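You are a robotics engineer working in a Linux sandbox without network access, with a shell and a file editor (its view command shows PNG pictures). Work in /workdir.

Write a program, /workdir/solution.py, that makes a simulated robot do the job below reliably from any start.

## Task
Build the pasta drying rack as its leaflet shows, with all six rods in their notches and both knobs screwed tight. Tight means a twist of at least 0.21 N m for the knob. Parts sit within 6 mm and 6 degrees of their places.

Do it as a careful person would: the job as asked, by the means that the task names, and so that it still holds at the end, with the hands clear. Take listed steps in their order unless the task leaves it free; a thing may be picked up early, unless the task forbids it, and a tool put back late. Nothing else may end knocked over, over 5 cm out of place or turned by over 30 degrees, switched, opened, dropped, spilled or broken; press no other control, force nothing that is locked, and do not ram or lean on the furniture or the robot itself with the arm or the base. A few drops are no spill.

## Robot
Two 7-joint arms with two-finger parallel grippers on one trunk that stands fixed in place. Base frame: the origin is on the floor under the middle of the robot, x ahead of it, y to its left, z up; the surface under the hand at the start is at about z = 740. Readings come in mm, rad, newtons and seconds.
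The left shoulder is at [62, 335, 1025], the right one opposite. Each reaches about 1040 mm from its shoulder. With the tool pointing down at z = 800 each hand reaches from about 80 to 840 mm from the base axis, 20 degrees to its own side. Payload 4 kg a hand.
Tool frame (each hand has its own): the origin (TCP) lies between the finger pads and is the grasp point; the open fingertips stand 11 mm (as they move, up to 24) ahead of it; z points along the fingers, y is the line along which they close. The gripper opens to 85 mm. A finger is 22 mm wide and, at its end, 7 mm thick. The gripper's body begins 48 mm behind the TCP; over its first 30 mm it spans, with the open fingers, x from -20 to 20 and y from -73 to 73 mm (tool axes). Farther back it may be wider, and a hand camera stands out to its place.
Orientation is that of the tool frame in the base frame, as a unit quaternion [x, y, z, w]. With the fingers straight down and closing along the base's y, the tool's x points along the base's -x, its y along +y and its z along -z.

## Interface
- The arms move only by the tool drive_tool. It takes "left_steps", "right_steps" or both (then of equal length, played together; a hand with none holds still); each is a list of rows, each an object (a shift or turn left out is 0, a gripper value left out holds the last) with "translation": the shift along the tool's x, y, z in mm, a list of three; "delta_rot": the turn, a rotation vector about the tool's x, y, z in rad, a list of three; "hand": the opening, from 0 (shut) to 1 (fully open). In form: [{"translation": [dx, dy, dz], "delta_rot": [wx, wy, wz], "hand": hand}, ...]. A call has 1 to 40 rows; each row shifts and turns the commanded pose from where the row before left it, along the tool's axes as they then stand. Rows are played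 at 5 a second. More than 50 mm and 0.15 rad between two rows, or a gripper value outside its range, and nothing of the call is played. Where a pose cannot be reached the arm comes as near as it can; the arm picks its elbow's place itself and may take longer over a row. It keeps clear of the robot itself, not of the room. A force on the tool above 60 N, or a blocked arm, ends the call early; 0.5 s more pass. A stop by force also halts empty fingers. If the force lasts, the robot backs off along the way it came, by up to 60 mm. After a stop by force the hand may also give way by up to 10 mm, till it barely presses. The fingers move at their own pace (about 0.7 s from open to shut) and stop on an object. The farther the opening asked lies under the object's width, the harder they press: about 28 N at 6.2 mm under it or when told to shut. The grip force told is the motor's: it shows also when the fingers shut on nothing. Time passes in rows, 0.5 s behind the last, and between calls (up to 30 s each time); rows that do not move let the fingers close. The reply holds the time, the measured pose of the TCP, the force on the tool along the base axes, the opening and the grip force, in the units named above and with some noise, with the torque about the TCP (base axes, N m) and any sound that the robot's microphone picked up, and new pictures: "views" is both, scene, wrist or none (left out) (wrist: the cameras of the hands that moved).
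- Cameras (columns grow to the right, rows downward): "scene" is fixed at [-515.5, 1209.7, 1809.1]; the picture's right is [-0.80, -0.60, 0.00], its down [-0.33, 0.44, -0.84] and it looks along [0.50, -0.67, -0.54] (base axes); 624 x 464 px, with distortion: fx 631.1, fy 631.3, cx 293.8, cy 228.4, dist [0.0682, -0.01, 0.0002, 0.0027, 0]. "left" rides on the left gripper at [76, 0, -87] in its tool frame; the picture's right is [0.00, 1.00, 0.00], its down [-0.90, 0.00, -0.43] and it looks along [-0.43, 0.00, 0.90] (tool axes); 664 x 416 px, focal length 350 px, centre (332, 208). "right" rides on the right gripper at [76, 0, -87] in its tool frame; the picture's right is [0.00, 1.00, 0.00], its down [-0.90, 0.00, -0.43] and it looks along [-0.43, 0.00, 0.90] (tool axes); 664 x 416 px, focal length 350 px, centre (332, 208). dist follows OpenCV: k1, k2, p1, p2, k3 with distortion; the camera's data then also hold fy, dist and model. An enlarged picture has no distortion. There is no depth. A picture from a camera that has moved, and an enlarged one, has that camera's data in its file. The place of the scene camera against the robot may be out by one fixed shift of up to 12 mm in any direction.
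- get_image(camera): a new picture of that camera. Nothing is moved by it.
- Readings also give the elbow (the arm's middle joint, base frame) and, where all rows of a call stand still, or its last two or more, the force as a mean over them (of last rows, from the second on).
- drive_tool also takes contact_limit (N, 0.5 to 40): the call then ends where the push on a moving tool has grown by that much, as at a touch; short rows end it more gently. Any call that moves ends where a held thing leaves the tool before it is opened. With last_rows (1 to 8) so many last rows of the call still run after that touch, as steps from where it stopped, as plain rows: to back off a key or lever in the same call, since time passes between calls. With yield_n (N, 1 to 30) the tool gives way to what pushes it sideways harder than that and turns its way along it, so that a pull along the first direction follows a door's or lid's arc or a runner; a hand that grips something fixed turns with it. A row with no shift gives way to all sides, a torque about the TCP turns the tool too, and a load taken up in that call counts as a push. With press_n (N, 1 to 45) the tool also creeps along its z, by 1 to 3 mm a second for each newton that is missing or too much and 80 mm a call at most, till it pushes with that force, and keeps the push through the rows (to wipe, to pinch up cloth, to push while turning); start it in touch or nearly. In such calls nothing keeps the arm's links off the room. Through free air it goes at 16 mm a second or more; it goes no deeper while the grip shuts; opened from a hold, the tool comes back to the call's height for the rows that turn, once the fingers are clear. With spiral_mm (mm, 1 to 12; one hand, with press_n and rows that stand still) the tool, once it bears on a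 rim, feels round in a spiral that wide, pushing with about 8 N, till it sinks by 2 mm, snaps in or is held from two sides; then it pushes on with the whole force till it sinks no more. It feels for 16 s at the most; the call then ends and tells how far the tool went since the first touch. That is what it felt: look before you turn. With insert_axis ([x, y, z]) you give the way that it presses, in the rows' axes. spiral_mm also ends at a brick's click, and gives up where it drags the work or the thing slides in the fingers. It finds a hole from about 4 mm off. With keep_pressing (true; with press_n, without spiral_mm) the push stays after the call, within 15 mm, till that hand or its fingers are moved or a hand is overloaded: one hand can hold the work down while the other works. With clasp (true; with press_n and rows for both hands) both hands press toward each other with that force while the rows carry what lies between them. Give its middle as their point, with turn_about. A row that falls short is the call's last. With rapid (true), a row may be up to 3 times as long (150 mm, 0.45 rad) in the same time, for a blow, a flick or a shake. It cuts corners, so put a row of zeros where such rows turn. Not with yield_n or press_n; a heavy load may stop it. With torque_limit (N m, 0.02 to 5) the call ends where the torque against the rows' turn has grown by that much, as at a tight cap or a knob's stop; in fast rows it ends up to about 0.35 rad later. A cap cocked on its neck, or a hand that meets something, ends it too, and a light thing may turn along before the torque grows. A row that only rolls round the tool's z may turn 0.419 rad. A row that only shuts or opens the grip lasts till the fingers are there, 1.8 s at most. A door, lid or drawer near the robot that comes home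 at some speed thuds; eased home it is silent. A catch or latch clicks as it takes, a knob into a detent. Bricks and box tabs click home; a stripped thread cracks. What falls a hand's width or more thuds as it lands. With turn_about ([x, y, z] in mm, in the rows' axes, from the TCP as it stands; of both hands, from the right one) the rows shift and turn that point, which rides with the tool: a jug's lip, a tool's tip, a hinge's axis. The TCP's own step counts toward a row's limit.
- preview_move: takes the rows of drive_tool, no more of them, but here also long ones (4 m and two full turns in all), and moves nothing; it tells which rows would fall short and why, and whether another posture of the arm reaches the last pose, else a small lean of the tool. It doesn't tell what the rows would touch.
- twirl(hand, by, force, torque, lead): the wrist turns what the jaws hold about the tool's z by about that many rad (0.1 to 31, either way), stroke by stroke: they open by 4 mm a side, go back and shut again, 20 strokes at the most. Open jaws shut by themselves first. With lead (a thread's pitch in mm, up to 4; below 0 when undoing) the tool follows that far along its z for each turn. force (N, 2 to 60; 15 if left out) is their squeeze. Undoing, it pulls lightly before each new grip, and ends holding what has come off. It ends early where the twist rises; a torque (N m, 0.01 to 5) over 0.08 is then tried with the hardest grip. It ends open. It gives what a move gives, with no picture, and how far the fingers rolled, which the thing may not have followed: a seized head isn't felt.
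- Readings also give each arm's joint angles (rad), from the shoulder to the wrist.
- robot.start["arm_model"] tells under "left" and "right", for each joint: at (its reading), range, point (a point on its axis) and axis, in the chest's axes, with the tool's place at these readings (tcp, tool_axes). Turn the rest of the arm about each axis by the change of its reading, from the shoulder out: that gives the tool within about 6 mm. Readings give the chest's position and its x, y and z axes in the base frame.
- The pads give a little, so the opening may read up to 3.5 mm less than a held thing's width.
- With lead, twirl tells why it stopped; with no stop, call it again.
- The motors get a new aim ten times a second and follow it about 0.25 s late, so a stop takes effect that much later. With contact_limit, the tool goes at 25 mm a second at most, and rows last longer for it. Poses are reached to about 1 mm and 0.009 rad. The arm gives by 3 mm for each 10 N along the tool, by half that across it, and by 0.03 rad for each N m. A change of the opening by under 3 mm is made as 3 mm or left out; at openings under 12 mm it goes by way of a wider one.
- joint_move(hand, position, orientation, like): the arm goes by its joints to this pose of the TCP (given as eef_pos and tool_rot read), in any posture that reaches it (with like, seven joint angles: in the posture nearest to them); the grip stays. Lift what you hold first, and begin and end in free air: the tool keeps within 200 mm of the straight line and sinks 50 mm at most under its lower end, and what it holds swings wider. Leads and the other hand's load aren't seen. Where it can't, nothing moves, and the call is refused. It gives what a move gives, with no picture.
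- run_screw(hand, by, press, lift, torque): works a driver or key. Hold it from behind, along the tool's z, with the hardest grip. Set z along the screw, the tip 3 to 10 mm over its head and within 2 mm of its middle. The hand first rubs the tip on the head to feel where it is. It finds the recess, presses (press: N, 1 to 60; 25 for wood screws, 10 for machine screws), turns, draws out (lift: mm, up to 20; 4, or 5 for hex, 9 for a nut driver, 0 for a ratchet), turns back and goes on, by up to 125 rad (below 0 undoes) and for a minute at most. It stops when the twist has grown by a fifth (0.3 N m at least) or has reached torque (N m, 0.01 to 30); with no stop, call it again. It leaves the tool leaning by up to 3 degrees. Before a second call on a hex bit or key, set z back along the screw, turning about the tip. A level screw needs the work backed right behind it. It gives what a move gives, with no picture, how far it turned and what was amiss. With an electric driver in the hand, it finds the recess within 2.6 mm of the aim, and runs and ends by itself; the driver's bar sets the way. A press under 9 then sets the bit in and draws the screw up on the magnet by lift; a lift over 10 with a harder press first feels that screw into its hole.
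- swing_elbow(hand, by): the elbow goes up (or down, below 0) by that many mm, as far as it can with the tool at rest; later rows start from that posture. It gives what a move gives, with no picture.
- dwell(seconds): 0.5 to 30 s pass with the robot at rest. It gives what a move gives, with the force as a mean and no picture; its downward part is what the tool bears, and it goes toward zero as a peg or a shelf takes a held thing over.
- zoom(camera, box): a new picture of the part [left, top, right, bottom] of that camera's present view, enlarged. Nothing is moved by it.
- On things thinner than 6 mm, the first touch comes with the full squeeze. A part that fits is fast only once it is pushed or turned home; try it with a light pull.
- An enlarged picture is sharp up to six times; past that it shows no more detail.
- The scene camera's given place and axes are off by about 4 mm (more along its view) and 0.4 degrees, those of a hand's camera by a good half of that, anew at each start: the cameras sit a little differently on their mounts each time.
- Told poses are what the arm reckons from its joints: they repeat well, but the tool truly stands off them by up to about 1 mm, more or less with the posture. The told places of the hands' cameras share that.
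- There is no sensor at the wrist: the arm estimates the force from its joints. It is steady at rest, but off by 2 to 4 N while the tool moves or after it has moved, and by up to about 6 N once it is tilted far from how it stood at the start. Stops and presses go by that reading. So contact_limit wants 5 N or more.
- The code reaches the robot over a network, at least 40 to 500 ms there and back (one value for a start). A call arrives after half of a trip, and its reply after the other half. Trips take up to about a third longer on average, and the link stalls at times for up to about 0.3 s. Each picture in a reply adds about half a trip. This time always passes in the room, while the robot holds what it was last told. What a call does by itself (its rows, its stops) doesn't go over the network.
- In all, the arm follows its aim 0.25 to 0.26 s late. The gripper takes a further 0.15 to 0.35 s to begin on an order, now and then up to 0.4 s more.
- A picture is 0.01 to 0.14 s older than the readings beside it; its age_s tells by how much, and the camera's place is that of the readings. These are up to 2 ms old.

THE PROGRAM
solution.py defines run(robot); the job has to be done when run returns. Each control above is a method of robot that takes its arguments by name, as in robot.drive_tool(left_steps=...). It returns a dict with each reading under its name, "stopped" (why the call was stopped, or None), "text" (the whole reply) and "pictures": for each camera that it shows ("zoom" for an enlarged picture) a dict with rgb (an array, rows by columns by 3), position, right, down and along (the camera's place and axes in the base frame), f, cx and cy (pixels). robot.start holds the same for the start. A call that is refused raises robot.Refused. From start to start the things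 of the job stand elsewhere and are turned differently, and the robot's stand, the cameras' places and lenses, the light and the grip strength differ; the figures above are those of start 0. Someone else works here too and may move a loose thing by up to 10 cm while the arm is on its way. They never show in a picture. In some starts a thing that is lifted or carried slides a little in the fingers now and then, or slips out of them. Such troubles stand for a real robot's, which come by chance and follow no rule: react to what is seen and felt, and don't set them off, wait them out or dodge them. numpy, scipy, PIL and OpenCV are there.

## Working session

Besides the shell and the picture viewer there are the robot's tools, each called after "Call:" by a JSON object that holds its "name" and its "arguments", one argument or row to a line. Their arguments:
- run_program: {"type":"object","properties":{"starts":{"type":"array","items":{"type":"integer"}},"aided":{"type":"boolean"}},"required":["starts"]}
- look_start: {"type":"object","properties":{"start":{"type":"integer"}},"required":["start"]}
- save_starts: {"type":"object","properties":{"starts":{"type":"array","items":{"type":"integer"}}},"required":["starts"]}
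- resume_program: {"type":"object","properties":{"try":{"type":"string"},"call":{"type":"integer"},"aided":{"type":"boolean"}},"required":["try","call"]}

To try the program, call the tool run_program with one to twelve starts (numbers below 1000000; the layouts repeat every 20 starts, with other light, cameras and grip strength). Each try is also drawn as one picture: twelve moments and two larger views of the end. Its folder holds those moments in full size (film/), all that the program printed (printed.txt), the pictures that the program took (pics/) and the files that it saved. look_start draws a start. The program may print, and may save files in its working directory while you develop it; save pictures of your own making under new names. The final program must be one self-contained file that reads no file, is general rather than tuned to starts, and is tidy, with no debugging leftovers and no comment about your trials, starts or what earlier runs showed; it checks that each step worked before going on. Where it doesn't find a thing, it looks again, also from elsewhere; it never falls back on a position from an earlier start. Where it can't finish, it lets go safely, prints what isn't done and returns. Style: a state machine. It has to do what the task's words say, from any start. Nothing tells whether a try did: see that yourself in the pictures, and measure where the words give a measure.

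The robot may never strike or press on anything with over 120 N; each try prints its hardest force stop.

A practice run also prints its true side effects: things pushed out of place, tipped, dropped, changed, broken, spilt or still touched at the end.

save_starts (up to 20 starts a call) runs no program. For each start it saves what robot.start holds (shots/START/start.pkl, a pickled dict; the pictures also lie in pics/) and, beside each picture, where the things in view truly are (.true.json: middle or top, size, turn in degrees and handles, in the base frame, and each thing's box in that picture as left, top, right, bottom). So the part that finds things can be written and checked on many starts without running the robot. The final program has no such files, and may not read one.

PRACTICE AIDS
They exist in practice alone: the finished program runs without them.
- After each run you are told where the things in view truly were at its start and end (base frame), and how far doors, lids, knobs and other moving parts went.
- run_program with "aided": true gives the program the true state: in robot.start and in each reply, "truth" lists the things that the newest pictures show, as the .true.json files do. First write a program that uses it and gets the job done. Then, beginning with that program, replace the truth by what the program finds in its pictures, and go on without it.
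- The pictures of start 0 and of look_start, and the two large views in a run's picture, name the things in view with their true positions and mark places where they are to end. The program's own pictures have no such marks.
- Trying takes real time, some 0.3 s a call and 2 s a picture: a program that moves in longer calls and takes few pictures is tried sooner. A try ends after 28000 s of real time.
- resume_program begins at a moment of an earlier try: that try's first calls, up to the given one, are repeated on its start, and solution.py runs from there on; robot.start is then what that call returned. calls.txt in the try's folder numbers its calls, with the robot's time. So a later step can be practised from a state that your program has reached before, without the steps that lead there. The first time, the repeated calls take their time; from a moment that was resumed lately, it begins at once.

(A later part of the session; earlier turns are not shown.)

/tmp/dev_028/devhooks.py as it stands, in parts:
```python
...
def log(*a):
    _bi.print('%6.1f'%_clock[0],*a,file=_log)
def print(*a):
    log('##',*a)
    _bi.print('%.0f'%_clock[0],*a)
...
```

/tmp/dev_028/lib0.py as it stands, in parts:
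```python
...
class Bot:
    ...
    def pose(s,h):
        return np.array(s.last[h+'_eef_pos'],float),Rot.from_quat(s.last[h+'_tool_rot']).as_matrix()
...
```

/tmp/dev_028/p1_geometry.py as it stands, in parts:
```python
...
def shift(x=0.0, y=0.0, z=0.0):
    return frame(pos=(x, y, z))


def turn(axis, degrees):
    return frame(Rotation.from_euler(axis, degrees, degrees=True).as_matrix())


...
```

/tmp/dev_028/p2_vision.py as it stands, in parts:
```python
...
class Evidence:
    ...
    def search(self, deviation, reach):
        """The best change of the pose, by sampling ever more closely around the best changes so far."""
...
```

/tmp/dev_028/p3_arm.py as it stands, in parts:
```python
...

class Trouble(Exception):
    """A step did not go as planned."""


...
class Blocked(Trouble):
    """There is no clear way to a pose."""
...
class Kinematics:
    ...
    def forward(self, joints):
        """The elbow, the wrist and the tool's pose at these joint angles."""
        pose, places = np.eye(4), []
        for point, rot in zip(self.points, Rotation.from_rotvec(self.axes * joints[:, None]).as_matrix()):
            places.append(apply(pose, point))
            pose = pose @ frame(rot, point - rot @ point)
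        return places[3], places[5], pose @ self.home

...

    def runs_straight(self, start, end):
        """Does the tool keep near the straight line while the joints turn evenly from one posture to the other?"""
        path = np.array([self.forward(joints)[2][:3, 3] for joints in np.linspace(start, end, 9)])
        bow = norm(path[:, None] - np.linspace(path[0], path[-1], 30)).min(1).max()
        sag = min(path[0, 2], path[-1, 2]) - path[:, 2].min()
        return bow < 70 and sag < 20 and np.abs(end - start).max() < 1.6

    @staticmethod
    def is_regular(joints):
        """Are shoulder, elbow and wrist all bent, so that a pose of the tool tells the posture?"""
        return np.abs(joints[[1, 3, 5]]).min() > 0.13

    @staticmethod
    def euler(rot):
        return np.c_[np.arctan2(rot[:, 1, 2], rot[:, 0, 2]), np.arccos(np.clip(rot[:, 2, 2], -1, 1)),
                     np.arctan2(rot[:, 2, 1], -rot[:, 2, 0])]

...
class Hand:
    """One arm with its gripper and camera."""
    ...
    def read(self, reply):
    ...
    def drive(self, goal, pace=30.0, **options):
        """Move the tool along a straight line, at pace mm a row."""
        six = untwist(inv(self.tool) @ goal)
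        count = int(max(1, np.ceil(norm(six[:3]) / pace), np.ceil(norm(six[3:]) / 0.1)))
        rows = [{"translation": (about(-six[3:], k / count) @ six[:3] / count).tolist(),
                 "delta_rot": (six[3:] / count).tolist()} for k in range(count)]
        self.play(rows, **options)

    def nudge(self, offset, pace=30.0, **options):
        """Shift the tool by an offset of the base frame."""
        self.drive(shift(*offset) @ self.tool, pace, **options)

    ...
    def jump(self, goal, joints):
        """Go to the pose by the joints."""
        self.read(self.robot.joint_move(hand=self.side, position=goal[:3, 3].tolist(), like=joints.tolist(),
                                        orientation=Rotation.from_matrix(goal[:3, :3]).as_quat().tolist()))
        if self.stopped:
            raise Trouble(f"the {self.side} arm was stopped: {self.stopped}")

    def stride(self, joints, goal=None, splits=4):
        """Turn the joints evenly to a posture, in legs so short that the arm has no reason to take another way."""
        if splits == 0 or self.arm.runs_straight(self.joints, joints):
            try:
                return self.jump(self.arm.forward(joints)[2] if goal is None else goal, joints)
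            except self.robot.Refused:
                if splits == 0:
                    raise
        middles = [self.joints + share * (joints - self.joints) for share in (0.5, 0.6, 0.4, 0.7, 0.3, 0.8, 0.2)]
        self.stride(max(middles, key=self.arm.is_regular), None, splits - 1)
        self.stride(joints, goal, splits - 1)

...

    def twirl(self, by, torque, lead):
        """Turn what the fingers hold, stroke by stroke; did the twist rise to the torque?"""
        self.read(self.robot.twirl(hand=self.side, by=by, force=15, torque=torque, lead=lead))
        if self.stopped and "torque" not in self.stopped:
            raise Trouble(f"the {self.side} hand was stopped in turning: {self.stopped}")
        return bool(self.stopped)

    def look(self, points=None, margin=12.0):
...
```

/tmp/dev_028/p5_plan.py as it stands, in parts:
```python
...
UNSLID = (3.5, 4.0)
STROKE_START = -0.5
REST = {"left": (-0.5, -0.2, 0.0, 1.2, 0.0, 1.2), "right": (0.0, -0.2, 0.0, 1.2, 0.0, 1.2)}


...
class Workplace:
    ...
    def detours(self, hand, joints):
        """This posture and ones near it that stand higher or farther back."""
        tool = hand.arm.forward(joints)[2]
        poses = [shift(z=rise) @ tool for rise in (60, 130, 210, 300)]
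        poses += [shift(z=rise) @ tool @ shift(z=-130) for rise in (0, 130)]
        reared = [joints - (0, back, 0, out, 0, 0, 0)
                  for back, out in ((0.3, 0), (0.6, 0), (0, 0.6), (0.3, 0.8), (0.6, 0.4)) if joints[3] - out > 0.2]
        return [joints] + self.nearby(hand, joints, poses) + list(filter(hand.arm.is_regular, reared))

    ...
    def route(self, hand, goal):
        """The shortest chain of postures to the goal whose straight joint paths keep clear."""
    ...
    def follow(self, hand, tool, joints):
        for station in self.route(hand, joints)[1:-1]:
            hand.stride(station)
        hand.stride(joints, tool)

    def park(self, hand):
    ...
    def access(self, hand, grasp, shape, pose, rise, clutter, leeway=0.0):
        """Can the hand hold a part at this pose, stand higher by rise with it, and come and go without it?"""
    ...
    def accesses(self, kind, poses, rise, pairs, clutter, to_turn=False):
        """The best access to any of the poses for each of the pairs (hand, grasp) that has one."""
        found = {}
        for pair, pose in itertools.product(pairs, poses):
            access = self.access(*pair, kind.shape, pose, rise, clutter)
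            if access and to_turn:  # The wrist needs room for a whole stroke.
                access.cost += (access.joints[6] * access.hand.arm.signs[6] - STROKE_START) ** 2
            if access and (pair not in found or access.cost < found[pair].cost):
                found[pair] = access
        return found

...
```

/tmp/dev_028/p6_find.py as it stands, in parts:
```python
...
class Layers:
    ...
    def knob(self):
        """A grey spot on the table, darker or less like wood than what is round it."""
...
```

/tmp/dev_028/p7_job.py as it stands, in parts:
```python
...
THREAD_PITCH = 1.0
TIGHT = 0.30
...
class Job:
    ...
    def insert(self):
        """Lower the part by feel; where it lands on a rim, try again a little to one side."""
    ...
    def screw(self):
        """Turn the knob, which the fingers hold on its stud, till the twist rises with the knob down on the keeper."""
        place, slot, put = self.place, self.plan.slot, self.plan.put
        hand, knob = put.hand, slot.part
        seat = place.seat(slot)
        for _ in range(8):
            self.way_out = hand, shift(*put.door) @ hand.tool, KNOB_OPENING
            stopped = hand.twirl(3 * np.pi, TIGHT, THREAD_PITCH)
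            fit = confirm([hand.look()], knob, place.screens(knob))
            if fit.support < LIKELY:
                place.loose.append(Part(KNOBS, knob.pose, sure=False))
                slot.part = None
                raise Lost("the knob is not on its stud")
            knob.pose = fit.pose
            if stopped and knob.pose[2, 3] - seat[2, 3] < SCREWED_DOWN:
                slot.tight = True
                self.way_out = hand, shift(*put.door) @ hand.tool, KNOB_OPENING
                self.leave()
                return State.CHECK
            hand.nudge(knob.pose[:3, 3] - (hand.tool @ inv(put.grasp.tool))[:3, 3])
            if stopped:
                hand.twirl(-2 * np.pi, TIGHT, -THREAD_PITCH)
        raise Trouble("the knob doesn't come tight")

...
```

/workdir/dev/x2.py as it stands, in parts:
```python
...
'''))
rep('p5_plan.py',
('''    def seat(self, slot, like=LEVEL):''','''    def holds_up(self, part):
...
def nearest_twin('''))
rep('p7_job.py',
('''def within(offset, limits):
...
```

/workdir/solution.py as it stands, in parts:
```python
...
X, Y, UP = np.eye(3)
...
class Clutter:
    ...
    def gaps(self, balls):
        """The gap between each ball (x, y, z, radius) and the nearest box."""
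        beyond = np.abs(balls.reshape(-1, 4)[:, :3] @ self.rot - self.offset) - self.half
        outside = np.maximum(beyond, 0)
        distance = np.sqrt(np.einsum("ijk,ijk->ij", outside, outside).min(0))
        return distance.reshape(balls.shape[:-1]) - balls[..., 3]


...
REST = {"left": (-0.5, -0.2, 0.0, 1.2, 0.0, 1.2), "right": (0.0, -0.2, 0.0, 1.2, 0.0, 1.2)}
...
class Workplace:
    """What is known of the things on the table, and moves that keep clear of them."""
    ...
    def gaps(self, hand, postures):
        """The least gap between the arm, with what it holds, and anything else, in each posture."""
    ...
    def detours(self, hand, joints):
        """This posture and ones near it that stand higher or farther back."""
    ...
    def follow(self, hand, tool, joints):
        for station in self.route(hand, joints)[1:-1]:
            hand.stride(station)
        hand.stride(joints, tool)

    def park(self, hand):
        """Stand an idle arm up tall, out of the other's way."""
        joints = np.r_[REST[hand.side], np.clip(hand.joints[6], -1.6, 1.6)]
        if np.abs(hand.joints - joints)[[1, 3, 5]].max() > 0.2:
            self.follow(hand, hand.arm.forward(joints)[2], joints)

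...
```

```bash
cd /workdir; cut -c1-260 $(ls -d runs/*_start165 | tail -1)/printed.txt
```

```text
9    leg [ 0.  -0.2  0.   1.2  0.   1.2  1.6] -> [ 0.01 -0.2   0.01  1.2   0.    1.21  1.6 ] dt 4.2 None []
10 variant -1.6 (0, -0.5, 0, 0.4, 0, 1.2)
14    leg [ 0.01 -0.2   0.01  1.2   0.    1.2   0.8 ] -> [-0.01 -0.2  -0.    1.2  -0.    1.21  0.8 ] dt 3.3 None []
17    leg [ 0.01 -0.2   0.01  1.2   0.    1.2   0.  ] -> [-0.03 -0.2  -0.01  1.2  -0.02  1.2   0.01] dt 3.3 None []
20    leg [-0.01 -0.2  -0.01  1.2  -0.01  1.2  -0.79] -> [-0.05 -0.2  -0.03  1.2  -0.03  1.2  -0.78] dt 3.3 None []
24    leg [ 0.  -0.2  0.   1.2  0.   1.2 -1.6] -> [-0.02 -0.2  -0.02  1.2   0.    1.19 -1.6 ] dt 3.3 None []
26    leg [-0.01 -0.35 -0.01  0.8   0.    1.2  -1.6 ] -> [-0.04 -0.35 -0.01  0.8  -0.03  1.2  -1.59] dt 2.0 None []
28    leg [ 0.  -0.5  0.   0.4  0.   1.2 -1.6] -> [-0.02 -0.5   0.04  0.4  -0.06  1.2  -1.58] dt 2.1 None []
30    leg [ 0.28 -0.2   0.07  0.57  0.24  1.08 -1.69] -> [ 0.3  -0.21  0.07  0.58  0.27  1.07 -1.7 ] dt 1.8 None []
32    leg [ 0.72  0.25  0.12  0.82  0.69  0.89 -1.84] -> [ 0.71  0.25  0.11  0.82  0.69  0.89 -1.84] dt 3.0 None []
35    leg [ 1.09  0.63  0.15  1.03  1.07  0.74 -1.97] -> [ 1.1   0.63  0.17  1.03  1.06  0.73 -1.97] dt 2.2 None []
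38    leg [ 1.46  1.    0.2   1.24  1.45  0.58 -2.1 ] -> [ 1.46  1.    0.21  1.24  1.44  0.58 -2.09] dt 2.8 None []
40    leg [ 1.46  0.7   0.2   1.04  1.45  0.58 -2.1 ] -> [ 1.47  0.7   0.23  1.04  1.43  0.56 -2.09] dt 2.5 None []
42    leg [ 1.46  0.4   0.2   0.84  1.45  0.58 -2.1 ] -> [ 1.45  0.4   0.18  0.85  1.47  0.58 -2.12] dt 2.5 None []
46    leg [ 0.87  0.16  0.11  0.99  0.88  0.83 -1.67] -> [ 0.87  0.16  0.1   0.99  0.89  0.82 -1.68] dt 3.4 None []
49    leg [ 0.  -0.2  0.   1.2  0.   1.2 -1. ] -> [-0.01 -0.2  -0.01  1.2  -0.01  1.2  -0.99] dt 3.5 None []
49 variant 1.6 (0, -0.8, 0, 0.8, 0, 1.2)
54    leg [-0.01 -0.2  -0.    1.2  -0.    1.2   0.3 ] -> [ 0.04 -0.2   0.03  1.2   0.01  1.2   0.29] dt 4.7 None []
59    leg [ 0.  -0.2  0.   1.2  0.   1.2  1.6] -> [ 0.05 -0.2   0.03  1.2   0.02  1.2   1.59] dt 4.9 None []
64    leg [ 0.  -0.8  0.   0.8  0.   1.2  1.6] -> [ 0.65 -0.53 -1.03  0.77  1.56  1.66  1.14] dt 5.5 None []
68    leg [ 0.85 -0.15 -0.72  0.89  1.53  1.39  0.33] -> [ 0.81 -0.16 -0.74  0.89  1.51  1.37  0.33] dt 3.3 None []
71    leg [ 1.05  0.23 -0.42  1.01  1.51  1.12 -0.48] -> [ 1.05  0.23 -0.41  1.01  1.51  1.11 -0.48] dt 3.3 None []
74    leg [ 1.26  0.62 -0.11  1.12  1.48  0.85 -1.29] -> [ 1.26  0.62 -0.1   1.12  1.49  0.85 -1.3 ] dt 3.4 None []
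78    leg [ 1.46  1.    0.2   1.24  1.45  0.58 -2.1 ] -> [ 1.46  1.    0.19  1.24  1.46  0.58 -2.1 ] dt 3.3 None []
80    leg [ 1.46  0.7   0.2   1.04  1.45  0.58 -2.1 ] -> [ 1.47  0.7   0.21  1.04  1.44  0.58 -2.09] dt 2.5 None []
83    leg [ 1.46  0.4   0.2   0.84  1.45  0.58 -2.1 ] -> [ 1.47  0.41  0.23  0.84  1.44  0.58 -2.1 ] dt 2.6 None []
86    leg [ 0.88  0.16  0.14  0.98  0.86  0.83 -1.66] -> [ 0.9   0.17  0.15  0.98  0.86  0.83 -1.67] dt 3.4 None []
90    leg [ 0.  -0.2  0.   1.2  0.   1.2 -1. ] -> [-0.01 -0.2  -0.01  1.21 -0.    1.19 -1.  ] dt 3.5 None []
90 variant 0.0 (0, -0.8, 0, 0.8, 0, 1.2)
94    leg [ 0.  -0.2  0.   1.2  0.   1.2  0. ] -> [ 0.02 -0.2   0.01  1.2   0.01  1.21 -0.01] dt 3.9 None []
100    leg [ 0.  -0.8  0.   0.8  0.   1.2  0. ] -> [-0.8  -0.51  1.12  0.83 -1.76  1.78  0.45] dt 6.8 None []
103    leg [-0.24 -0.13  0.89  0.93 -0.96  1.48 -0.18] -> [-0.59 -0.35  0.96  0.87 -1.35  1.62  0.12] dt 2.4 stopped (right hand): the force on the tool passed its limit at 60 N (the readings are from after the stop); the commanded pose is now the measured one
103 trouble the right arm was stopped: stopped (right hand): the force on the tool passed its limit at 60 N (the readings are from after the stop); the commanded pose is now the measured one
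105    leg [-0.01 -0.14  0.75  0.86 -0.57  1.33 -0.5 ] -> [-0.65 -0.36  0.81  0.89 -1.19  1.52  0.03] dt 1.8 stopped (right hand): the force on the tool passed its limit at 60 N (the readings are from after the stop); the commanded pose is now the measured one
Traceback (most recent call last):
  File "solution.py", line 1490, in run
    h.stride(goal - (0, 0.6, 0, 0.4, 0, 0, 0))
    ~~~~~~~~^^^^^^^^^^^^^^^^^^^^^^^^^^^^^^^^^^
  File "solution.py", line 701, in stride
    self.stride(max(middles, key=self.arm.is_regular), None, splits - 1)
    ~~~~~~~~~~~^^^^^^^^^^^^^^^^^^^^^^^^^^^^^^^^^^^^^^^^^^^^^^^^^^^^^^^^^
  File "solution.py", line 701, in stride
    self.stride(max(middles, key=self.arm.is_regular), None, splits - 1)
    ~~~~~~~~~~~^^^^^^^^^^^^^^^^^^^^^^^^^^^^^^^^^^^^^^^^^^^^^^^^^^^^^^^^^
  File "solution.py", line 696, in stride
    return self.jump(self.arm.forward(joints)[2] if goal is None else goal, joints)
           ~~~~~~~~~^^^^^^^^^^^^^^^^^^^^^^^^^^^^^^^^^^^^^^^^^^^^^^^^^^^^^^^^^^^^^^^
  File "solution.py", line 1474, in jump2
    try: jump(self, goal, joints)
         ~~~~^^^^^^^^^^^^^^^^^^^^
  File "solution.py", line 1449, in _jump2
    t=_clock[0]; _jump(self,goal,joints)
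                 ~~~~~^^^^^^^^^^^^^^^^^^
  File "solution.py", line 690, in jump
    raise Trouble(f"the {self.side} arm was stopped: {self.stopped}")
<run_path>.Trouble: the right arm was stopped: stopped (right hand): the force on the tool passed its limit at 60 N (the readings are from after the stop); the commanded pose is now the measured one
```

```bash
cd /workdir; export OMP_NUM_THREADS=1
python3 - <<'EOF'
import sys; sys.path.insert(0,'dev'); from rep import *
rep('p3_arm.py',
('''        """Turn the joints evenly to a posture, in legs so short that the arm has no reason to take another way."""
        if splits == 0 or self.arm.runs_straight(self.joints, joints):
            try:
                return self.jump(self.arm.forward(joints)[2] if goal is None else goal, joints)
''','''        """Turn the joints evenly to a posture, in legs so short that the arm has no reason to take another way.

        It ends early, and gives False, where the arm takes another posture on the way than it was asked to.
        """
        if splits == 0 or self.arm.runs_straight(self.joints, joints):
            try:
                self.jump(self.arm.forward(joints)[2] if goal is None else goal, joints)
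                return goal is not None or np.abs(self.joints - joints).max() < 0.7
'''),
('''        self.stride(max(middles, key=self.arm.is_regular), None, splits - 1)
        self.stride(joints, goal, splits - 1)
''','''        middle = max(middles, key=self.arm.is_regular)
        return self.stride(middle, None, splits - 1) and self.stride(joints, goal, splits - 1)
'''),
('''    def twirl(self, by, torque, lead):
        """Turn what the fingers hold, stroke by stroke; did the twist rise to the torque?"""
        self.read(self.robot.twirl(hand=self.side, by=by, force=15, torque=torque, lead=lead))
        if self.stopped and "torque" not in self.stopped:
            raise Trouble(f"the {self.side} hand was stopped in turning: {self.stopped}")
        return bool(self.stopped)
''','''    def twirl(self, centre, strokes, torque, pitch):
        """Screw what stands between the fingers down about an upright axis, or up; did the twist rise to the torque?

        Each stroke keeps to the middle of the wrist's range, since near its end the arm swings its elbow round.
        """
        way = int(np.sign(strokes))
        for _ in range(abs(strokes)):
            if self.squeeze < 5:
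                back = np.clip(-way * STROKE / 2 - self.arm.roll(self.joints), -3, 3)
                self.drive(shift(*(centre - self.tool[:3, 3])[:2]) @ self.tool @ turn("z", np.degrees(back)))
            by = way * float(np.clip(FARTHEST_ROLL - way * self.arm.roll(self.joints), 0.1, STROKE))
            self.read(self.robot.twirl(hand=self.side, by=by, force=15, torque=torque, lead=way * pitch))
            if self.stopped and "torque" not in self.stopped:
                raise Trouble(f"the {self.side} hand was stopped in turning: {self.stopped}")
            if self.stopped:
                return True
        return False
'''),
('''    @staticmethod
    def is_regular(joints):''','''    def roll(self, joints):
        """How far the wrist is turned about the tool's z from the middle of its range."""
        return joints[6] * self.signs[6]

    @staticmethod
    def is_regular(joints):'''),
('''class Trouble(Exception):''','''STROKE = 2.3
FARTHEST_ROLL = 1.8


class Trouble(Exception):'''))
rep('p5_plan.py',
('''STROKE_START = -0.5
''','''STROKE_START = -0.5
REARMOST = -0.5
'''),
('''        reared = [joints - (0, back, 0, out, 0, 0, 0)
''','''        reared = [joints - (0, min(back, joints[1] - REARMOST), 0, out, 0, 0, 0)
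'''),
('''        for station in self.route(hand, joints)[1:-1]:
            hand.stride(station)
        hand.stride(joints, tool)
''','''        """Go along a clear route to the pose, and along a new one from wherever the arm strays from it."""
        for _ in range(4):
            if all(map(hand.stride, self.route(hand, joints)[1:-1])) and hand.stride(joints, tool):
                return
        raise Blocked(f"the {hand.side} arm doesn't keep to its way")
'''),
('''(access.joints[6] * access.hand.arm.signs[6] - STROKE_START) ** 2''','''(access.hand.arm.roll(access.joints) - STROKE_START) ** 2'''))
rep('p7_job.py',
('''            stopped = hand.twirl(3 * np.pi, TIGHT, THREAD_PITCH)
''','''            stopped = hand.twirl(knob.pose[:3, 3], 4, TIGHT, THREAD_PITCH)
'''),
('''                hand.twirl(-2 * np.pi, TIGHT, -THREAD_PITCH)
''','''                hand.twirl(knob.pose[:3, 3], -3, TIGHT, THREAD_PITCH)
'''))
EOF
grep -n "KNOB" dev/p4_parts.py | head -20; sed -n '/def knob_grasps/,/^$/p' dev/p4_parts.py; grep -h "fingers rolled\|STOP" runs/026_start128/log.txt | cut -c1-250 | tail -12; grep -c . /dev/null; python3 - <<'EOF'
import glob,re,collections
c=collections.Counter()
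for f in sorted(glob.glob('/workdir/runs/02[3-6]_start*/log.txt')):
    for l in open(f):
        m=re.search(r'fingers rolled: ([-\d.]+) \| strokes: (\d+)',l)
        if m: c[m[1],m[2]]+=1
        if 'leant' in l or 'hardest press' in l: c[f[14:27],re.sub(r'^.*?(the \w+ \w+ leant|hardest press)',r'\1',l.strip())[:70]]+=1
for k,v in c.most_common(40): print(v,k)
EOF
```

```text
12:KNOB_FLATS = 29.8
13:KNOB_OPENING = 45.0
52:        grasps.append(pinch(3 * UP - depth * rot[:, 2], -rot[:, 2], rot[:, 1], KNOB_FLATS,
99:KNOBS = Kind("knob", KNOB, knob_grasps(),
101:             rests=resting(KNOB, LEVEL, *[turn("y", 90) @ turn("z", phase) for phase in np.arange(22.5, 360, 45)]),
104:KINDS = (POSTS, ARMS, RODS, KEEPERS, KNOBS)
167:        return bool(self.part) and (self.tight or self.kind is not KNOBS)
178:    for step, kind, height in ((0, POSTS, 76), (1, ARMS, 155), (5, KEEPERS, 171), (6, KNOBS, 186)):
def knob_grasps():
    """Grasps on the lobes, from the head to screw it on and from all round to turn it over; and on its faces."""
    grasps = []
    for phase, tilt in itertools.product(np.arange(22.5, 360, 45), range(-165, 181, 15)):
        rot = (turn("z", phase) @ turn("y", tilt))[:3, :3]
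        depth = 7.0 if tilt == 0 else 6.0 if abs(tilt) % 90 == 0 else 3.0
        grasps.append(pinch(3 * UP - depth * rot[:, 2], -rot[:, 2], rot[:, 1], KNOB_FLATS,
                            min(abs(tilt), 45) / 15, seats=tilt == 0))
    for (x, y), flip in itertools.product(circle(1.0), (1, -1)):
        grasps.append(pinch(-6 * np.array([x, y, 0]), -np.array([x, y, 0]), flip * UP, 20.0, 3.0, seats=False))
    return grasps

1373.7    >> right fingers rolled: 9.425 | strokes: 4
1423.7    >> right fingers rolled: 9.425 | strokes: 4
1474.3    >> right fingers rolled: 9.425 | strokes: 4
1525.7    >> right fingers rolled: 9.425 | strokes: 4
1551.4    STOP right the twist at the wrist rose to the torque asked for
1619.0    STOP left stopped in row 7 (left hand): the force on the tool changed by as much as was asked; the commanded pose now lies on the row's line, as far along as th
1694.8    STOP left stopped in row 14 (left hand): the force on the tool changed by as much as was asked; the commanded pose now lies on the row's line, as far along as t
1734.1    >> left fingers rolled: 9.425 | strokes: 4
1784.0    >> left fingers rolled: 9.425 | strokes: 4
1835.5    >> left fingers rolled: 9.425 | strokes: 4
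1885.9    >> left fingers rolled: 9.425 | strokes: 4
1902.3    STOP left the twist at the wrist rose to the torque asked for
0
194 ('9.425', '4')
126 ('9.425', '5')
1 ('9.425', '9')
1 ('8.186', '9')
1 ('9.425', '7')
1 ('6.807', '7')
1 ('9.25', '4')
1 ('7.33', '7')
```

```bash
cd /workdir; export OMP_NUM_THREADS=1; python3 - <<'EOF'
import sys; sys.path.insert(0,'dev'); from rep import *
rep('p3_arm.py',
('''STROKE = 2.3
''','''STROKE = 0.75 * np.pi
'''),
('''                back = np.clip(-way * STROKE / 2 - self.arm.roll(self.joints), -3, 3)
                self.drive(shift(*(centre - self.tool[:3, 3])[:2]) @ self.tool @ turn("z", np.degrees(back)))
''','''                lobes = np.clip(np.rint(np.degrees(-way * STROKE / 2 - self.arm.roll(self.joints)) / 45), -3, 3)
                self.drive(shift(*(centre - self.tool[:3, 3])[:2]) @ self.tool @ turn("z", 45 * lobes))
'''))
EOF
cat > dev/e160.py <<'EOF'


def run(robot):
    h = Hand(robot, 'right'); centre = h.tool[:3, 3].copy()
    read = Hand.read
    def read2(self, r):
        read(self, r)
        print(self.joints[[0, 2, 6]], self.tool[:3, 3].round(1), 'w %.1f sq %.1f' % (self.width, self.squeeze), r['right_torque'][2],
              [l[:60] for l in self.text.split('\n') if not l.startswith(('left_','right_','clock','chest'))])
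    Hand.read = read2
    for k in range(6):
        if h.twirl(centre, 4, 0.3, 1.0): break
    print('once more'); h.twirl(centre, 1, 0.3, 1.0)
    h.nudge(60 * UP)
EOF
cat dev/p[0-5]_*.py dev/devhooks.py dev/e160.py > solution.py
```

```text
(no output)
```

Call:
{"name": "resume_program", "arguments": {
  "try": "028_start160",
  "call": 910
}}

```text
start 160: the program ran to its end; ended at 1588 s after 36 calls; force stops 0; side effects: none; picture: runs/033_start160/film.png
truly, at the start (base frame, mm): rack base middle [403.0, 39.0, 767.0], turned -166.0 degrees; post middle [446.0, 255.0, 764.0], turned 90.0 degrees; notched arm middle [449.0, 385.0, 761.0], turned -90.0 degrees; keeper strip middle [497.0, -256.0, 763.0], turned 177.0 degrees; post middle [446.0, 317.0, 764.0], turned 90.0 degrees; notched arm middle [435.0, 463.0, 761.0], turned 71.0 degrees; keeper strip middle [542.0, -258.0, 763.0], turned 177.0 degrees; rod middle [268.0, -246.0, 764.0], turned -93.0 degrees; rod middle [305.0, -247.0, 764.0], turned -93.0 degrees; rod middle [342.0, -249.0, 764.0], turned -93.0 degrees; rod middle [379.0, -251.0, 764.0], turned -93.0 degrees; rod middle [416.0, -253.0, 764.0], turned -93.0 degrees; rod middle [453.0, -254.0, 764.0], turned -93.0 degrees; knob middle [265.0, 431.0, 760.0], turned -77.0 degrees; knob middle [245.0, 215.0, 752.0], turned 122.0 degrees; rod board middle [409.0, -252.0, 753.0], turned -93.0 degrees
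truly, at the end (base frame, mm): rack base middle [403.0, 39.0, 767.0], turned -166.0 degrees; post middle [514.0, 67.0, 870.0], turned 14.0 degrees; notched arm middle [291.0, 11.0, 949.0], turned 16.0 degrees; keeper strip middle [291.0, 11.0, 965.0], turned -165.0 degrees; post middle [291.0, 11.0, 870.0], turned -165.0 degrees; notched arm middle [514.0, 67.0, 949.0], turned -166.0 degrees; keeper strip middle [514.0, 67.0, 965.0], turned 15.0 degrees; rod middle [409.0, 12.0, 953.0], turned -166.0 degrees; rod middle [419.0, -20.0, 953.0], turned -166.0 degrees; rod middle [387.0, 99.0, 953.0], turned -166.0 degrees; rod middle [428.0, -53.0, 953.0], turned -166.0 degrees; rod middle [379.0, 132.0, 953.0], turned 14.0 degrees; rod middle [395.0, 66.0, 953.0], turned 14.0 degrees; knob middle [265.0, 431.0, 760.0], turned -77.0 degrees; knob middle [291.0, 11.0, 980.0], turned 74.0 degrees; rod board middle [407.0, -252.0, 753.0], turned -93.0 degrees
001.3] w 44.9 sq 0.1 -0.08 ['fingers rolled: 2.356', 'strokes: 2']
1458 [ 0.57 -0.53  0.55] [ 292.4   13.  1001.6] w 44.9 sq 0.0 -0.09 ["right joints allow a turn about the tool's z of: [3.84, -3.4"]
1468 [ 0.9  -0.08 -1.64] [ 293.6   11.1 1001.2] w 44.9 sq 0.0 -0.16 ['fingers rolled: 2.356', 'strokes: 2']
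1473 [ 0.57 -0.54  0.55] [ 291.1   12.9 1001.1] w 44.9 sq 0.0 0.0 ["right joints allow a turn about the tool's z of: [3.84, -3.4"]
1482 [ 0.89 -0.08 -1.63] [ 293.     9.7 1001.2] w 44.9 sq 0.1 0.04 ['fingers rolled: 2.356', 'strokes: 2']
1487 [ 0.56 -0.54  0.56] [ 291.6   12.8 1001.5] w 44.9 sq 0.0 0.03 ["right joints allow a turn about the tool's z of: [3.84, -3.4"]
1496 [ 0.89 -0.09 -1.63] [ 293.     9.7 1001.2] w 44.9 sq 0.1 -0.17 ['fingers rolled: 2.356', 'strokes: 2']
1501 [ 0.56 -0.54  0.55] [ 292.    12.9 1000.9] w 44.9 sq 0.0 -0.11 ["right joints allow a turn about the tool's z of: [3.84, -3.4"]
1510 [ 0.89 -0.09 -1.63] [ 293.    10.2 1000.6] w 44.9 sq 0.0 0.05 ['fingers rolled: 2.356', 'strokes: 2']
1515 [ 0.56 -0.54  0.56] [ 292.2   12.9 1000.9] w 44.9 sq 0.0 -0.08 ["right joints allow a turn about the tool's z of: [3.84, -3.4"]
1524 [ 0.89 -0.09 -1.64] [ 292.6   10.3 1000.4] w 44.9 sq 0.2 0.04 ['fingers rolled: 2.356', 'strokes: 2']
1529 [ 0.56 -0.55  0.55] [ 291.9   12.7 1001.1] w 44.9 sq 0.1 -0.15 ["right joints allow a turn about the tool's z of: [3.84, -3.4"]
1538 [ 0.89 -0.09 -1.63] [ 293.    10.1 1000.7] w 44.9 sq 0.1 0.04 ['fingers rolled: 2.356', 'strokes: 2']
1544 [ 0.56 -0.55  0.55] [ 291.6   12.9 1000.7] w 44.9 sq 0.0 -0.03 ["right joints allow a turn about the tool's z of: [3.84, -3.4"]
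1552 [ 0.88 -0.09 -1.63] [ 292.8   10.2 1000.3] w 44.9 sq 0.0 0.01 ['fingers rolled: 2.356', 'strokes: 2']
1558 [ 0.56 -0.55  0.56] [ 291.3   12.9 1000.6] w 44.9 sq 0.0 -0.06 ["right joints allow a turn about the tool's z of: [3.84, -3.4"]
1571 [ 0.66 -0.41 -0.05] [ 291.7   12.6 1000.2] w 44.9 sq 0.1 0.02 ['fingers rolled: 0.384', 'strokes: 2', 'stopped: the twist at the wrist rose to the torque asked for']
1571 once more
1575 [ 0.42 -0.76  1.39] [ 292.3   12.4 1000. ] w 44.9 sq 0.0 -0.01 ["right joints allow a turn about the tool's z of: [4.887, -2."]
1587 [ 0.45 -0.72  1.27] [ 291.8   11.7 1000.2] w 44.9 sq 0.1 0.01 ['fingers rolled: 0.035', 'strokes: 2', 'stopped: the twist at the wrist rose to the torque asked for']
1588 [ 0.43 -0.74  1.31] [ 291.7   11.4 1060.9] w 44.9 sq 0.1 0.0 ["right joints allow a turn about the tool's z of: [4.538, -2."]
```

```bash
cd /workdir; cut -c1-260 $(ls -d runs/*_start160 | tail -1)/printed.txt
```

```text
1340 [ 1.05  0.13 -1.73] [ 292.1   10.4 1003.5] w 44.9 sq 0.1 -0.08 ['fingers rolled: 2.269', 'strokes: 2']
1345 [ 0.72 -0.32  0.48] [ 291.5   12.6 1003.8] w 44.9 sq 0.1 -0.15 ["right joints allow a turn about the tool's z of: [3.84, -3.6"]
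1354 [ 0.96  0.   -1.7 ] [ 293.1   11.2 1003.6] w 44.9 sq 0.0 -0.07 ['fingers rolled: 2.286', 'strokes: 2']
1360 [ 0.63 -0.45  0.51] [ 291.2   12.7 1003.9] w 44.9 sq 0.1 -0.16 ["right joints allow a turn about the tool's z of: [3.84, -3.4"]
1368 [ 0.93 -0.02 -1.66] [ 292.8   10.9 1003.5] w 44.9 sq 0.1 -0.03 ['fingers rolled: 2.304', 'strokes: 2']
1374 [ 0.61 -0.48  0.54] [ 291.7   13.4 1003. ] w 44.9 sq 0.1 -0.19 ["right joints allow a turn about the tool's z of: [3.84, -3.4"]
1382 [ 0.92 -0.04 -1.64] [ 294.3   10.2 1003.1] w 44.9 sq 0.0 -0.17 ['fingers rolled: 2.339', 'strokes: 2']
1388 [ 0.6  -0.49  0.54] [ 290.9   13.5 1003.3] w 44.9 sq 0.0 -0.04 ["right joints allow a turn about the tool's z of: [3.84, -3.4"]
1397 [ 0.91 -0.05 -1.64] [ 292.5   10.9 1002.9] w 44.9 sq 0.0 -0.12 ['fingers rolled: 2.339', 'strokes: 2']
1402 [ 0.59 -0.5   0.55] [ 292.2   13.2 1002.9] w 44.9 sq 0.0 -0.07 ["right joints allow a turn about the tool's z of: [3.84, -3.4"]
1411 [ 0.91 -0.06 -1.64] [ 293.3   10.9 1002.7] w 44.9 sq 0.1 -0.03 ['fingers rolled: 2.356', 'strokes: 2']
1416 [ 0.58 -0.52  0.55] [ 291.8   13.4 1002.5] w 44.9 sq 0.1 -0.12 ["right joints allow a turn about the tool's z of: [3.84, -3.4"]
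1425 [ 0.9  -0.07 -1.63] [ 293.5   10.9 1001.9] w 44.9 sq 0.1 -0.13 ['fingers rolled: 2.339', 'strokes: 2']
1430 [ 0.58 -0.52  0.56] [ 291.3   13.1 1002.5] w 44.9 sq 0.0 -0.02 ["right joints allow a turn about the tool's z of: [3.84, -3.4"]
1439 [ 0.9  -0.07 -1.64] [ 292.4   11.5 1001.8] w 44.9 sq 0.0 -0.09 ['fingers rolled: 2.356', 'strokes: 2']
1444 [ 0.57 -0.53  0.55] [ 291.7   13.1 1001.8] w 44.9 sq 0.0 -0.04 ["right joints allow a turn about the tool's z of: [3.84, -3.4"]
1453 [ 0.9  -0.08 -1.64] [ 292.8   10.4 1001.3] w 44.9 sq 0.1 -0.08 ['fingers rolled: 2.356', 'strokes: 2']
1458 [ 0.57 -0.53  0.55] [ 292.4   13.  1001.6] w 44.9 sq 0.0 -0.09 ["right joints allow a turn about the tool's z of: [3.84, -3.4"]
1468 [ 0.9  -0.08 -1.64] [ 293.6   11.1 1001.2] w 44.9 sq 0.0 -0.16 ['fingers rolled: 2.356', 'strokes: 2']
1473 [ 0.57 -0.54  0.55] [ 291.1   12.9 1001.1] w 44.9 sq 0.0 0.0 ["right joints allow a turn about the tool's z of: [3.84, -3.4"]
1482 [ 0.89 -0.08 -1.63] [ 293.     9.7 1001.2] w 44.9 sq 0.1 0.04 ['fingers rolled: 2.356', 'strokes: 2']
1487 [ 0.56 -0.54  0.56] [ 291.6   12.8 1001.5] w 44.9 sq 0.0 0.03 ["right joints allow a turn about the tool's z of: [3.84, -3.4"]
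1496 [ 0.89 -0.09 -1.63] [ 293.     9.7 1001.2] w 44.9 sq 0.1 -0.17 ['fingers rolled: 2.356', 'strokes: 2']
1501 [ 0.56 -0.54  0.55] [ 292.    12.9 1000.9] w 44.9 sq 0.0 -0.11 ["right joints allow a turn about the tool's z of: [3.84, -3.4"]
1510 [ 0.89 -0.09 -1.63] [ 293.    10.2 1000.6] w 44.9 sq 0.0 0.05 ['fingers rolled: 2.356', 'strokes: 2']
1515 [ 0.56 -0.54  0.56] [ 292.2   12.9 1000.9] w 44.9 sq 0.0 -0.08 ["right joints allow a turn about the tool's z of: [3.84, -3.4"]
1524 [ 0.89 -0.09 -1.64] [ 292.6   10.3 1000.4] w 44.9 sq 0.2 0.04 ['fingers rolled: 2.356', 'strokes: 2']
1529 [ 0.56 -0.55  0.55] [ 291.9   12.7 1001.1] w 44.9 sq 0.1 -0.15 ["right joints allow a turn about the tool's z of: [3.84, -3.4"]
1538 [ 0.89 -0.09 -1.63] [ 293.    10.1 1000.7] w 44.9 sq 0.1 0.04 ['fingers rolled: 2.356', 'strokes: 2']
1544 [ 0.56 -0.55  0.55] [ 291.6   12.9 1000.7] w 44.9 sq 0.0 -0.03 ["right joints allow a turn about the tool's z of: [3.84, -3.4"]
1552 [ 0.88 -0.09 -1.63] [ 292.8   10.2 1000.3] w 44.9 sq 0.0 0.01 ['fingers rolled: 2.356', 'strokes: 2']
1558 [ 0.56 -0.55  0.56] [ 291.3   12.9 1000.6] w 44.9 sq 0.0 -0.06 ["right joints allow a turn about the tool's z of: [3.84, -3.4"]
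1571 [ 0.66 -0.41 -0.05] [ 291.7   12.6 1000.2] w 44.9 sq 0.1 0.02 ['fingers rolled: 0.384', 'strokes: 2', 'stopped: the twist at the wrist rose to the torque asked for']
1571 once more
1575 [ 0.42 -0.76  1.39] [ 292.3   12.4 1000. ] w 44.9 sq 0.0 -0.01 ["right joints allow a turn about the tool's z of: [4.887, -2."]
1587 [ 0.45 -0.72  1.27] [ 291.8   11.7 1000.2] w 44.9 sq 0.1 0.01 ['fingers rolled: 0.035', 'strokes: 2', 'stopped: the twist at the wrist rose to the torque asked for']
1588 [ 0.43 -0.74  1.31] [ 291.7   11.4 1060.9] w 44.9 sq 0.1 0.0 ["right joints allow a turn about the tool's z of: [4.538, -2."]
```

```bash
cd /workdir; export OMP_NUM_THREADS=1; cat > dev/e165.py <<'EOF'


def run(robot):
    global REARMOST
    W = Workplace(robot)
    jump = Hand.jump
    loud = [False]
    def jump2(self, goal, joints):
        t = _clock[0]
        try: jump(self, goal, joints)
        finally:
            if loud[0] or np.abs(self.joints - joints).max() > 0.25:
                print('   leg', self.side, joints, '->', self.joints, 'dt %.1f' % (_clock[0] - t), self.stopped)
    Hand.jump = jump2
    for h in W.hands: W.park(h)
    for h in W.hands:
        rest = np.r_[REST[h.side], 0.0]
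        h.stride(rest)
        for q in W.detours(h, rest)[-5:]:
            ok = W.gaps(h, [q])[0]
            print(h.side, q, 'gap %.0f' % ok, ok > 15 and h.stride(q))
        W.follow(h, h.arm.forward(rest)[2], rest)
    h = W.hands[1]; loud[0] = True
    print('strays:', h.stride(np.array([0, -0.8, 0, 0.8, 0, 1.2, 0])))
    goal = np.array([1.46, 0.7, 0.2, 1.24, 1.45, 0.58, -2.1])
    W.follow(h, h.arm.forward(goal)[2], goal)
    W.park(h)
EOF
cat dev/p[0-5]_*.py dev/devhooks.py dev/e165.py > solution.py; (python3 dev/mock.py 5 0 15 4 > /tmp/mock_a.txt 2>&1 &)
```

```text
(no output)
```

Call:
{"name": "run_program", "arguments": {
  "starts": [165],
  "aided": true
}}

```text
start 165: the program ran to its end; ended at 76 s after 28 calls; force stops 0; side effects: none; picture: runs/034_start165/film.png
truly, at the start (base frame, mm): rack base middle [445.0, 125.0, 767.0], turned -163.0 degrees; post middle [496.0, 305.0, 764.0], turned 90.0 degrees; notched arm middle [499.0, 435.0, 761.0], turned -90.0 degrees; keeper strip middle [541.0, -162.0, 763.0], turned -178.0 degrees; post middle [496.0, 367.0, 764.0], turned 90.0 degrees; notched arm middle [545.0, 523.0, 761.0], turned -68.0 degrees; keeper strip middle [586.0, -160.0, 763.0], turned -178.0 degrees; rod middle [312.0, -171.0, 764.0], turned -88.0 degrees; rod middle [349.0, -170.0, 764.0], turned -88.0 degrees; rod middle [386.0, -168.0, 764.0], turned -88.0 degrees; rod middle [423.0, -167.0, 764.0], turned -88.0 degrees; rod middle [460.0, -165.0, 764.0], turned -88.0 degrees; rod middle [497.0, -164.0, 764.0], turned -88.0 degrees; knob middle [285.0, 299.0, 755.0], turned -84.0 degrees; knob middle [366.0, 522.0, 760.0], turned -76.0 degrees; pasta rack leaflet middle [787.0, 122.0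, 873.0], turned -76.0 degrees
truly, at the end (base frame, mm): rack base middle [445.0, 125.0, 767.0], turned -163.0 degrees; post middle [496.0, 305.0, 764.0], turned 90.0 degrees; notched arm middle [499.0, 435.0, 761.0], turned -90.0 degrees; keeper strip middle [541.0, -162.0, 763.0], turned -178.0 degrees; post middle [496.0, 367.0, 764.0], turned 90.0 degrees; notched arm middle [545.0, 523.0, 761.0], turned -68.0 degrees; keeper strip middle [586.0, -160.0, 763.0], turned -178.0 degrees; rod middle [312.0, -171.0, 764.0], turned -88.0 degrees; rod middle [349.0, -170.0, 764.0], turned -88.0 degrees; rod middle [386.0, -168.0, 764.0], turned -88.0 degrees; rod middle [423.0, -167.0, 764.0], turned -88.0 degrees; rod middle [460.0, -165.0, 764.0], turned -88.0 degrees; rod middle [497.0, -164.0, 764.0], turned -88.0 degrees; knob middle [285.0, 299.0, 755.0], turned -84.0 degrees; knob middle [366.0, 522.0, 760.0], turned -76.0 degrees
17 left [-0.5 -0.5  0.   1.2  0.   1.2  0. ] gap 131 True
18 left [-0.5 -0.5  0.   1.2  0.   1.2  0. ] gap 131 True
21 left [-0.5 -0.2  0.   0.6  0.   1.2  0. ] gap 183 True
23 left [-0.5 -0.5  0.   0.4  0.   1.2  0. ] gap 113 True
25 left [-0.5 -0.5  0.   0.8  0.   1.2  0. ] gap 131 True
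36 right [ 0.  -0.5  0.   1.2  0.   1.2  0. ] gap 97 True
37 right [ 0.  -0.5  0.   1.2  0.   1.2  0. ] gap 97 True
39 right [ 0.  -0.2  0.   0.6  0.   1.2  0. ] gap 97 True
41 right [ 0.  -0.5  0.   0.4  0.   1.2  0. ] gap 96 True
43 right [ 0.  -0.5  0.   0.8  0.   1.2  0. ] gap 97 True
51    leg right [ 0.  -0.8  0.   0.8  0.   1.2  0. ] -> [-0.8  -0.51  1.13  0.83 -1.77  1.78  0.45] dt 6.0 None
51 strays: False
55    leg right [-0.8  -0.5   1.13  0.23 -1.77  1.78  0.45] -> [-0.77 -0.5   1.08  0.21 -1.7   1.77  0.43] dt 3.4 None
58    leg right [-0.13 -0.15  0.76  0.32 -0.92  1.51 -0.06] -> [-0.1  -0.15  0.75  0.32 -0.89  1.51 -0.07] dt 3.5 None
61    leg right [ 0.51  0.21  0.43  0.44 -0.14  1.26 -0.56] -> [ 0.49  0.2   0.39  0.45 -0.11  1.24 -0.57] dt 3.2 None
64    leg right [ 0.92  0.44  0.2   0.52  0.4   1.08 -0.89] -> [ 0.93  0.44  0.2   0.52  0.4   1.08 -0.89] dt 2.5 None
66    leg right [ 1.36  0.68 -0.    0.59  0.91  0.91 -1.22] -> [ 1.36  0.68  0.01  0.6   0.91  0.9  -1.23] dt 2.5 None
70    leg right [ 1.46  0.7   0.2   1.24  1.45  0.58 -2.1 ] -> [ 1.46  0.7   0.2   1.24  1.45  0.58 -2.1 ] dt 3.5 None
73    leg right [ 0.73  0.25  0.1   1.22  0.72  0.89 -1.85] -> [ 0.74  0.25  0.11  1.23  0.73  0.89 -1.86] dt 3.2 None
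76    leg right [ 0.  -0.2  0.   1.2  0.   1.2 -1.6] -> [-0.01 -0.2   0.    1.2  -0.01  1.2  -1.6 ] dt 3.2 None
```

```bash
cd /workdir; cut -c1-200 $(ls -d runs/*_start165 | tail -1)/printed.txt; cat /tmp/mock_a.txt
```

```text
17 left [-0.5 -0.5  0.   1.2  0.   1.2  0. ] gap 131 True
18 left [-0.5 -0.5  0.   1.2  0.   1.2  0. ] gap 131 True
21 left [-0.5 -0.2  0.   0.6  0.   1.2  0. ] gap 183 True
23 left [-0.5 -0.5  0.   0.4  0.   1.2  0. ] gap 113 True
25 left [-0.5 -0.5  0.   0.8  0.   1.2  0. ] gap 131 True
36 right [ 0.  -0.5  0.   1.2  0.   1.2  0. ] gap 97 True
37 right [ 0.  -0.5  0.   1.2  0.   1.2  0. ] gap 97 True
39 right [ 0.  -0.2  0.   0.6  0.   1.2  0. ] gap 97 True
41 right [ 0.  -0.5  0.   0.4  0.   1.2  0. ] gap 96 True
43 right [ 0.  -0.5  0.   0.8  0.   1.2  0. ] gap 97 True
51    leg right [ 0.  -0.8  0.   0.8  0.   1.2  0. ] -> [-0.8  -0.51  1.13  0.83 -1.77  1.78  0.45] dt 6.0 None
51 strays: False
55    leg right [-0.8  -0.5   1.13  0.23 -1.77  1.78  0.45] -> [-0.77 -0.5   1.08  0.21 -1.7   1.77  0.43] dt 3.4 None
58    leg right [-0.13 -0.15  0.76  0.32 -0.92  1.51 -0.06] -> [-0.1  -0.15  0.75  0.32 -0.89  1.51 -0.07] dt 3.5 None
61    leg right [ 0.51  0.21  0.43  0.44 -0.14  1.26 -0.56] -> [ 0.49  0.2   0.39  0.45 -0.11  1.24 -0.57] dt 3.2 None
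64    leg right [ 0.92  0.44  0.2   0.52  0.4   1.08 -0.89] -> [ 0.93  0.44  0.2   0.52  0.4   1.08 -0.89] dt 2.5 None
66    leg right [ 1.36  0.68 -0.    0.59  0.91  0.91 -1.22] -> [ 1.36  0.68  0.01  0.6   0.91  0.9  -1.23] dt 2.5 None
70    leg right [ 1.46  0.7   0.2   1.24  1.45  0.58 -2.1 ] -> [ 1.46  0.7   0.2   1.24  1.45  0.58 -2.1 ] dt 3.5 None
73    leg right [ 0.73  0.25  0.1   1.22  0.72  0.89 -1.85] -> [ 0.74  0.25  0.11  1.23  0.73  0.89 -1.86] dt 3.2 None
76    leg right [ 0.  -0.2  0.   1.2  0.   1.2 -1.6] -> [-0.01 -0.2   0.    1.2  -0.01  1.2  -1.6 ] dt 3.2 None
1178 The rack is built and both knobs are tight.
5 sim 1178 s, calls 809, pics 160, real 54 s, built 14 /tmp/mock13574
1186 The rack is built and both knobs are tight.
0 sim 1186 s, calls 792, pics 156, real 25 s, built 14 /tmp/mock13574
```

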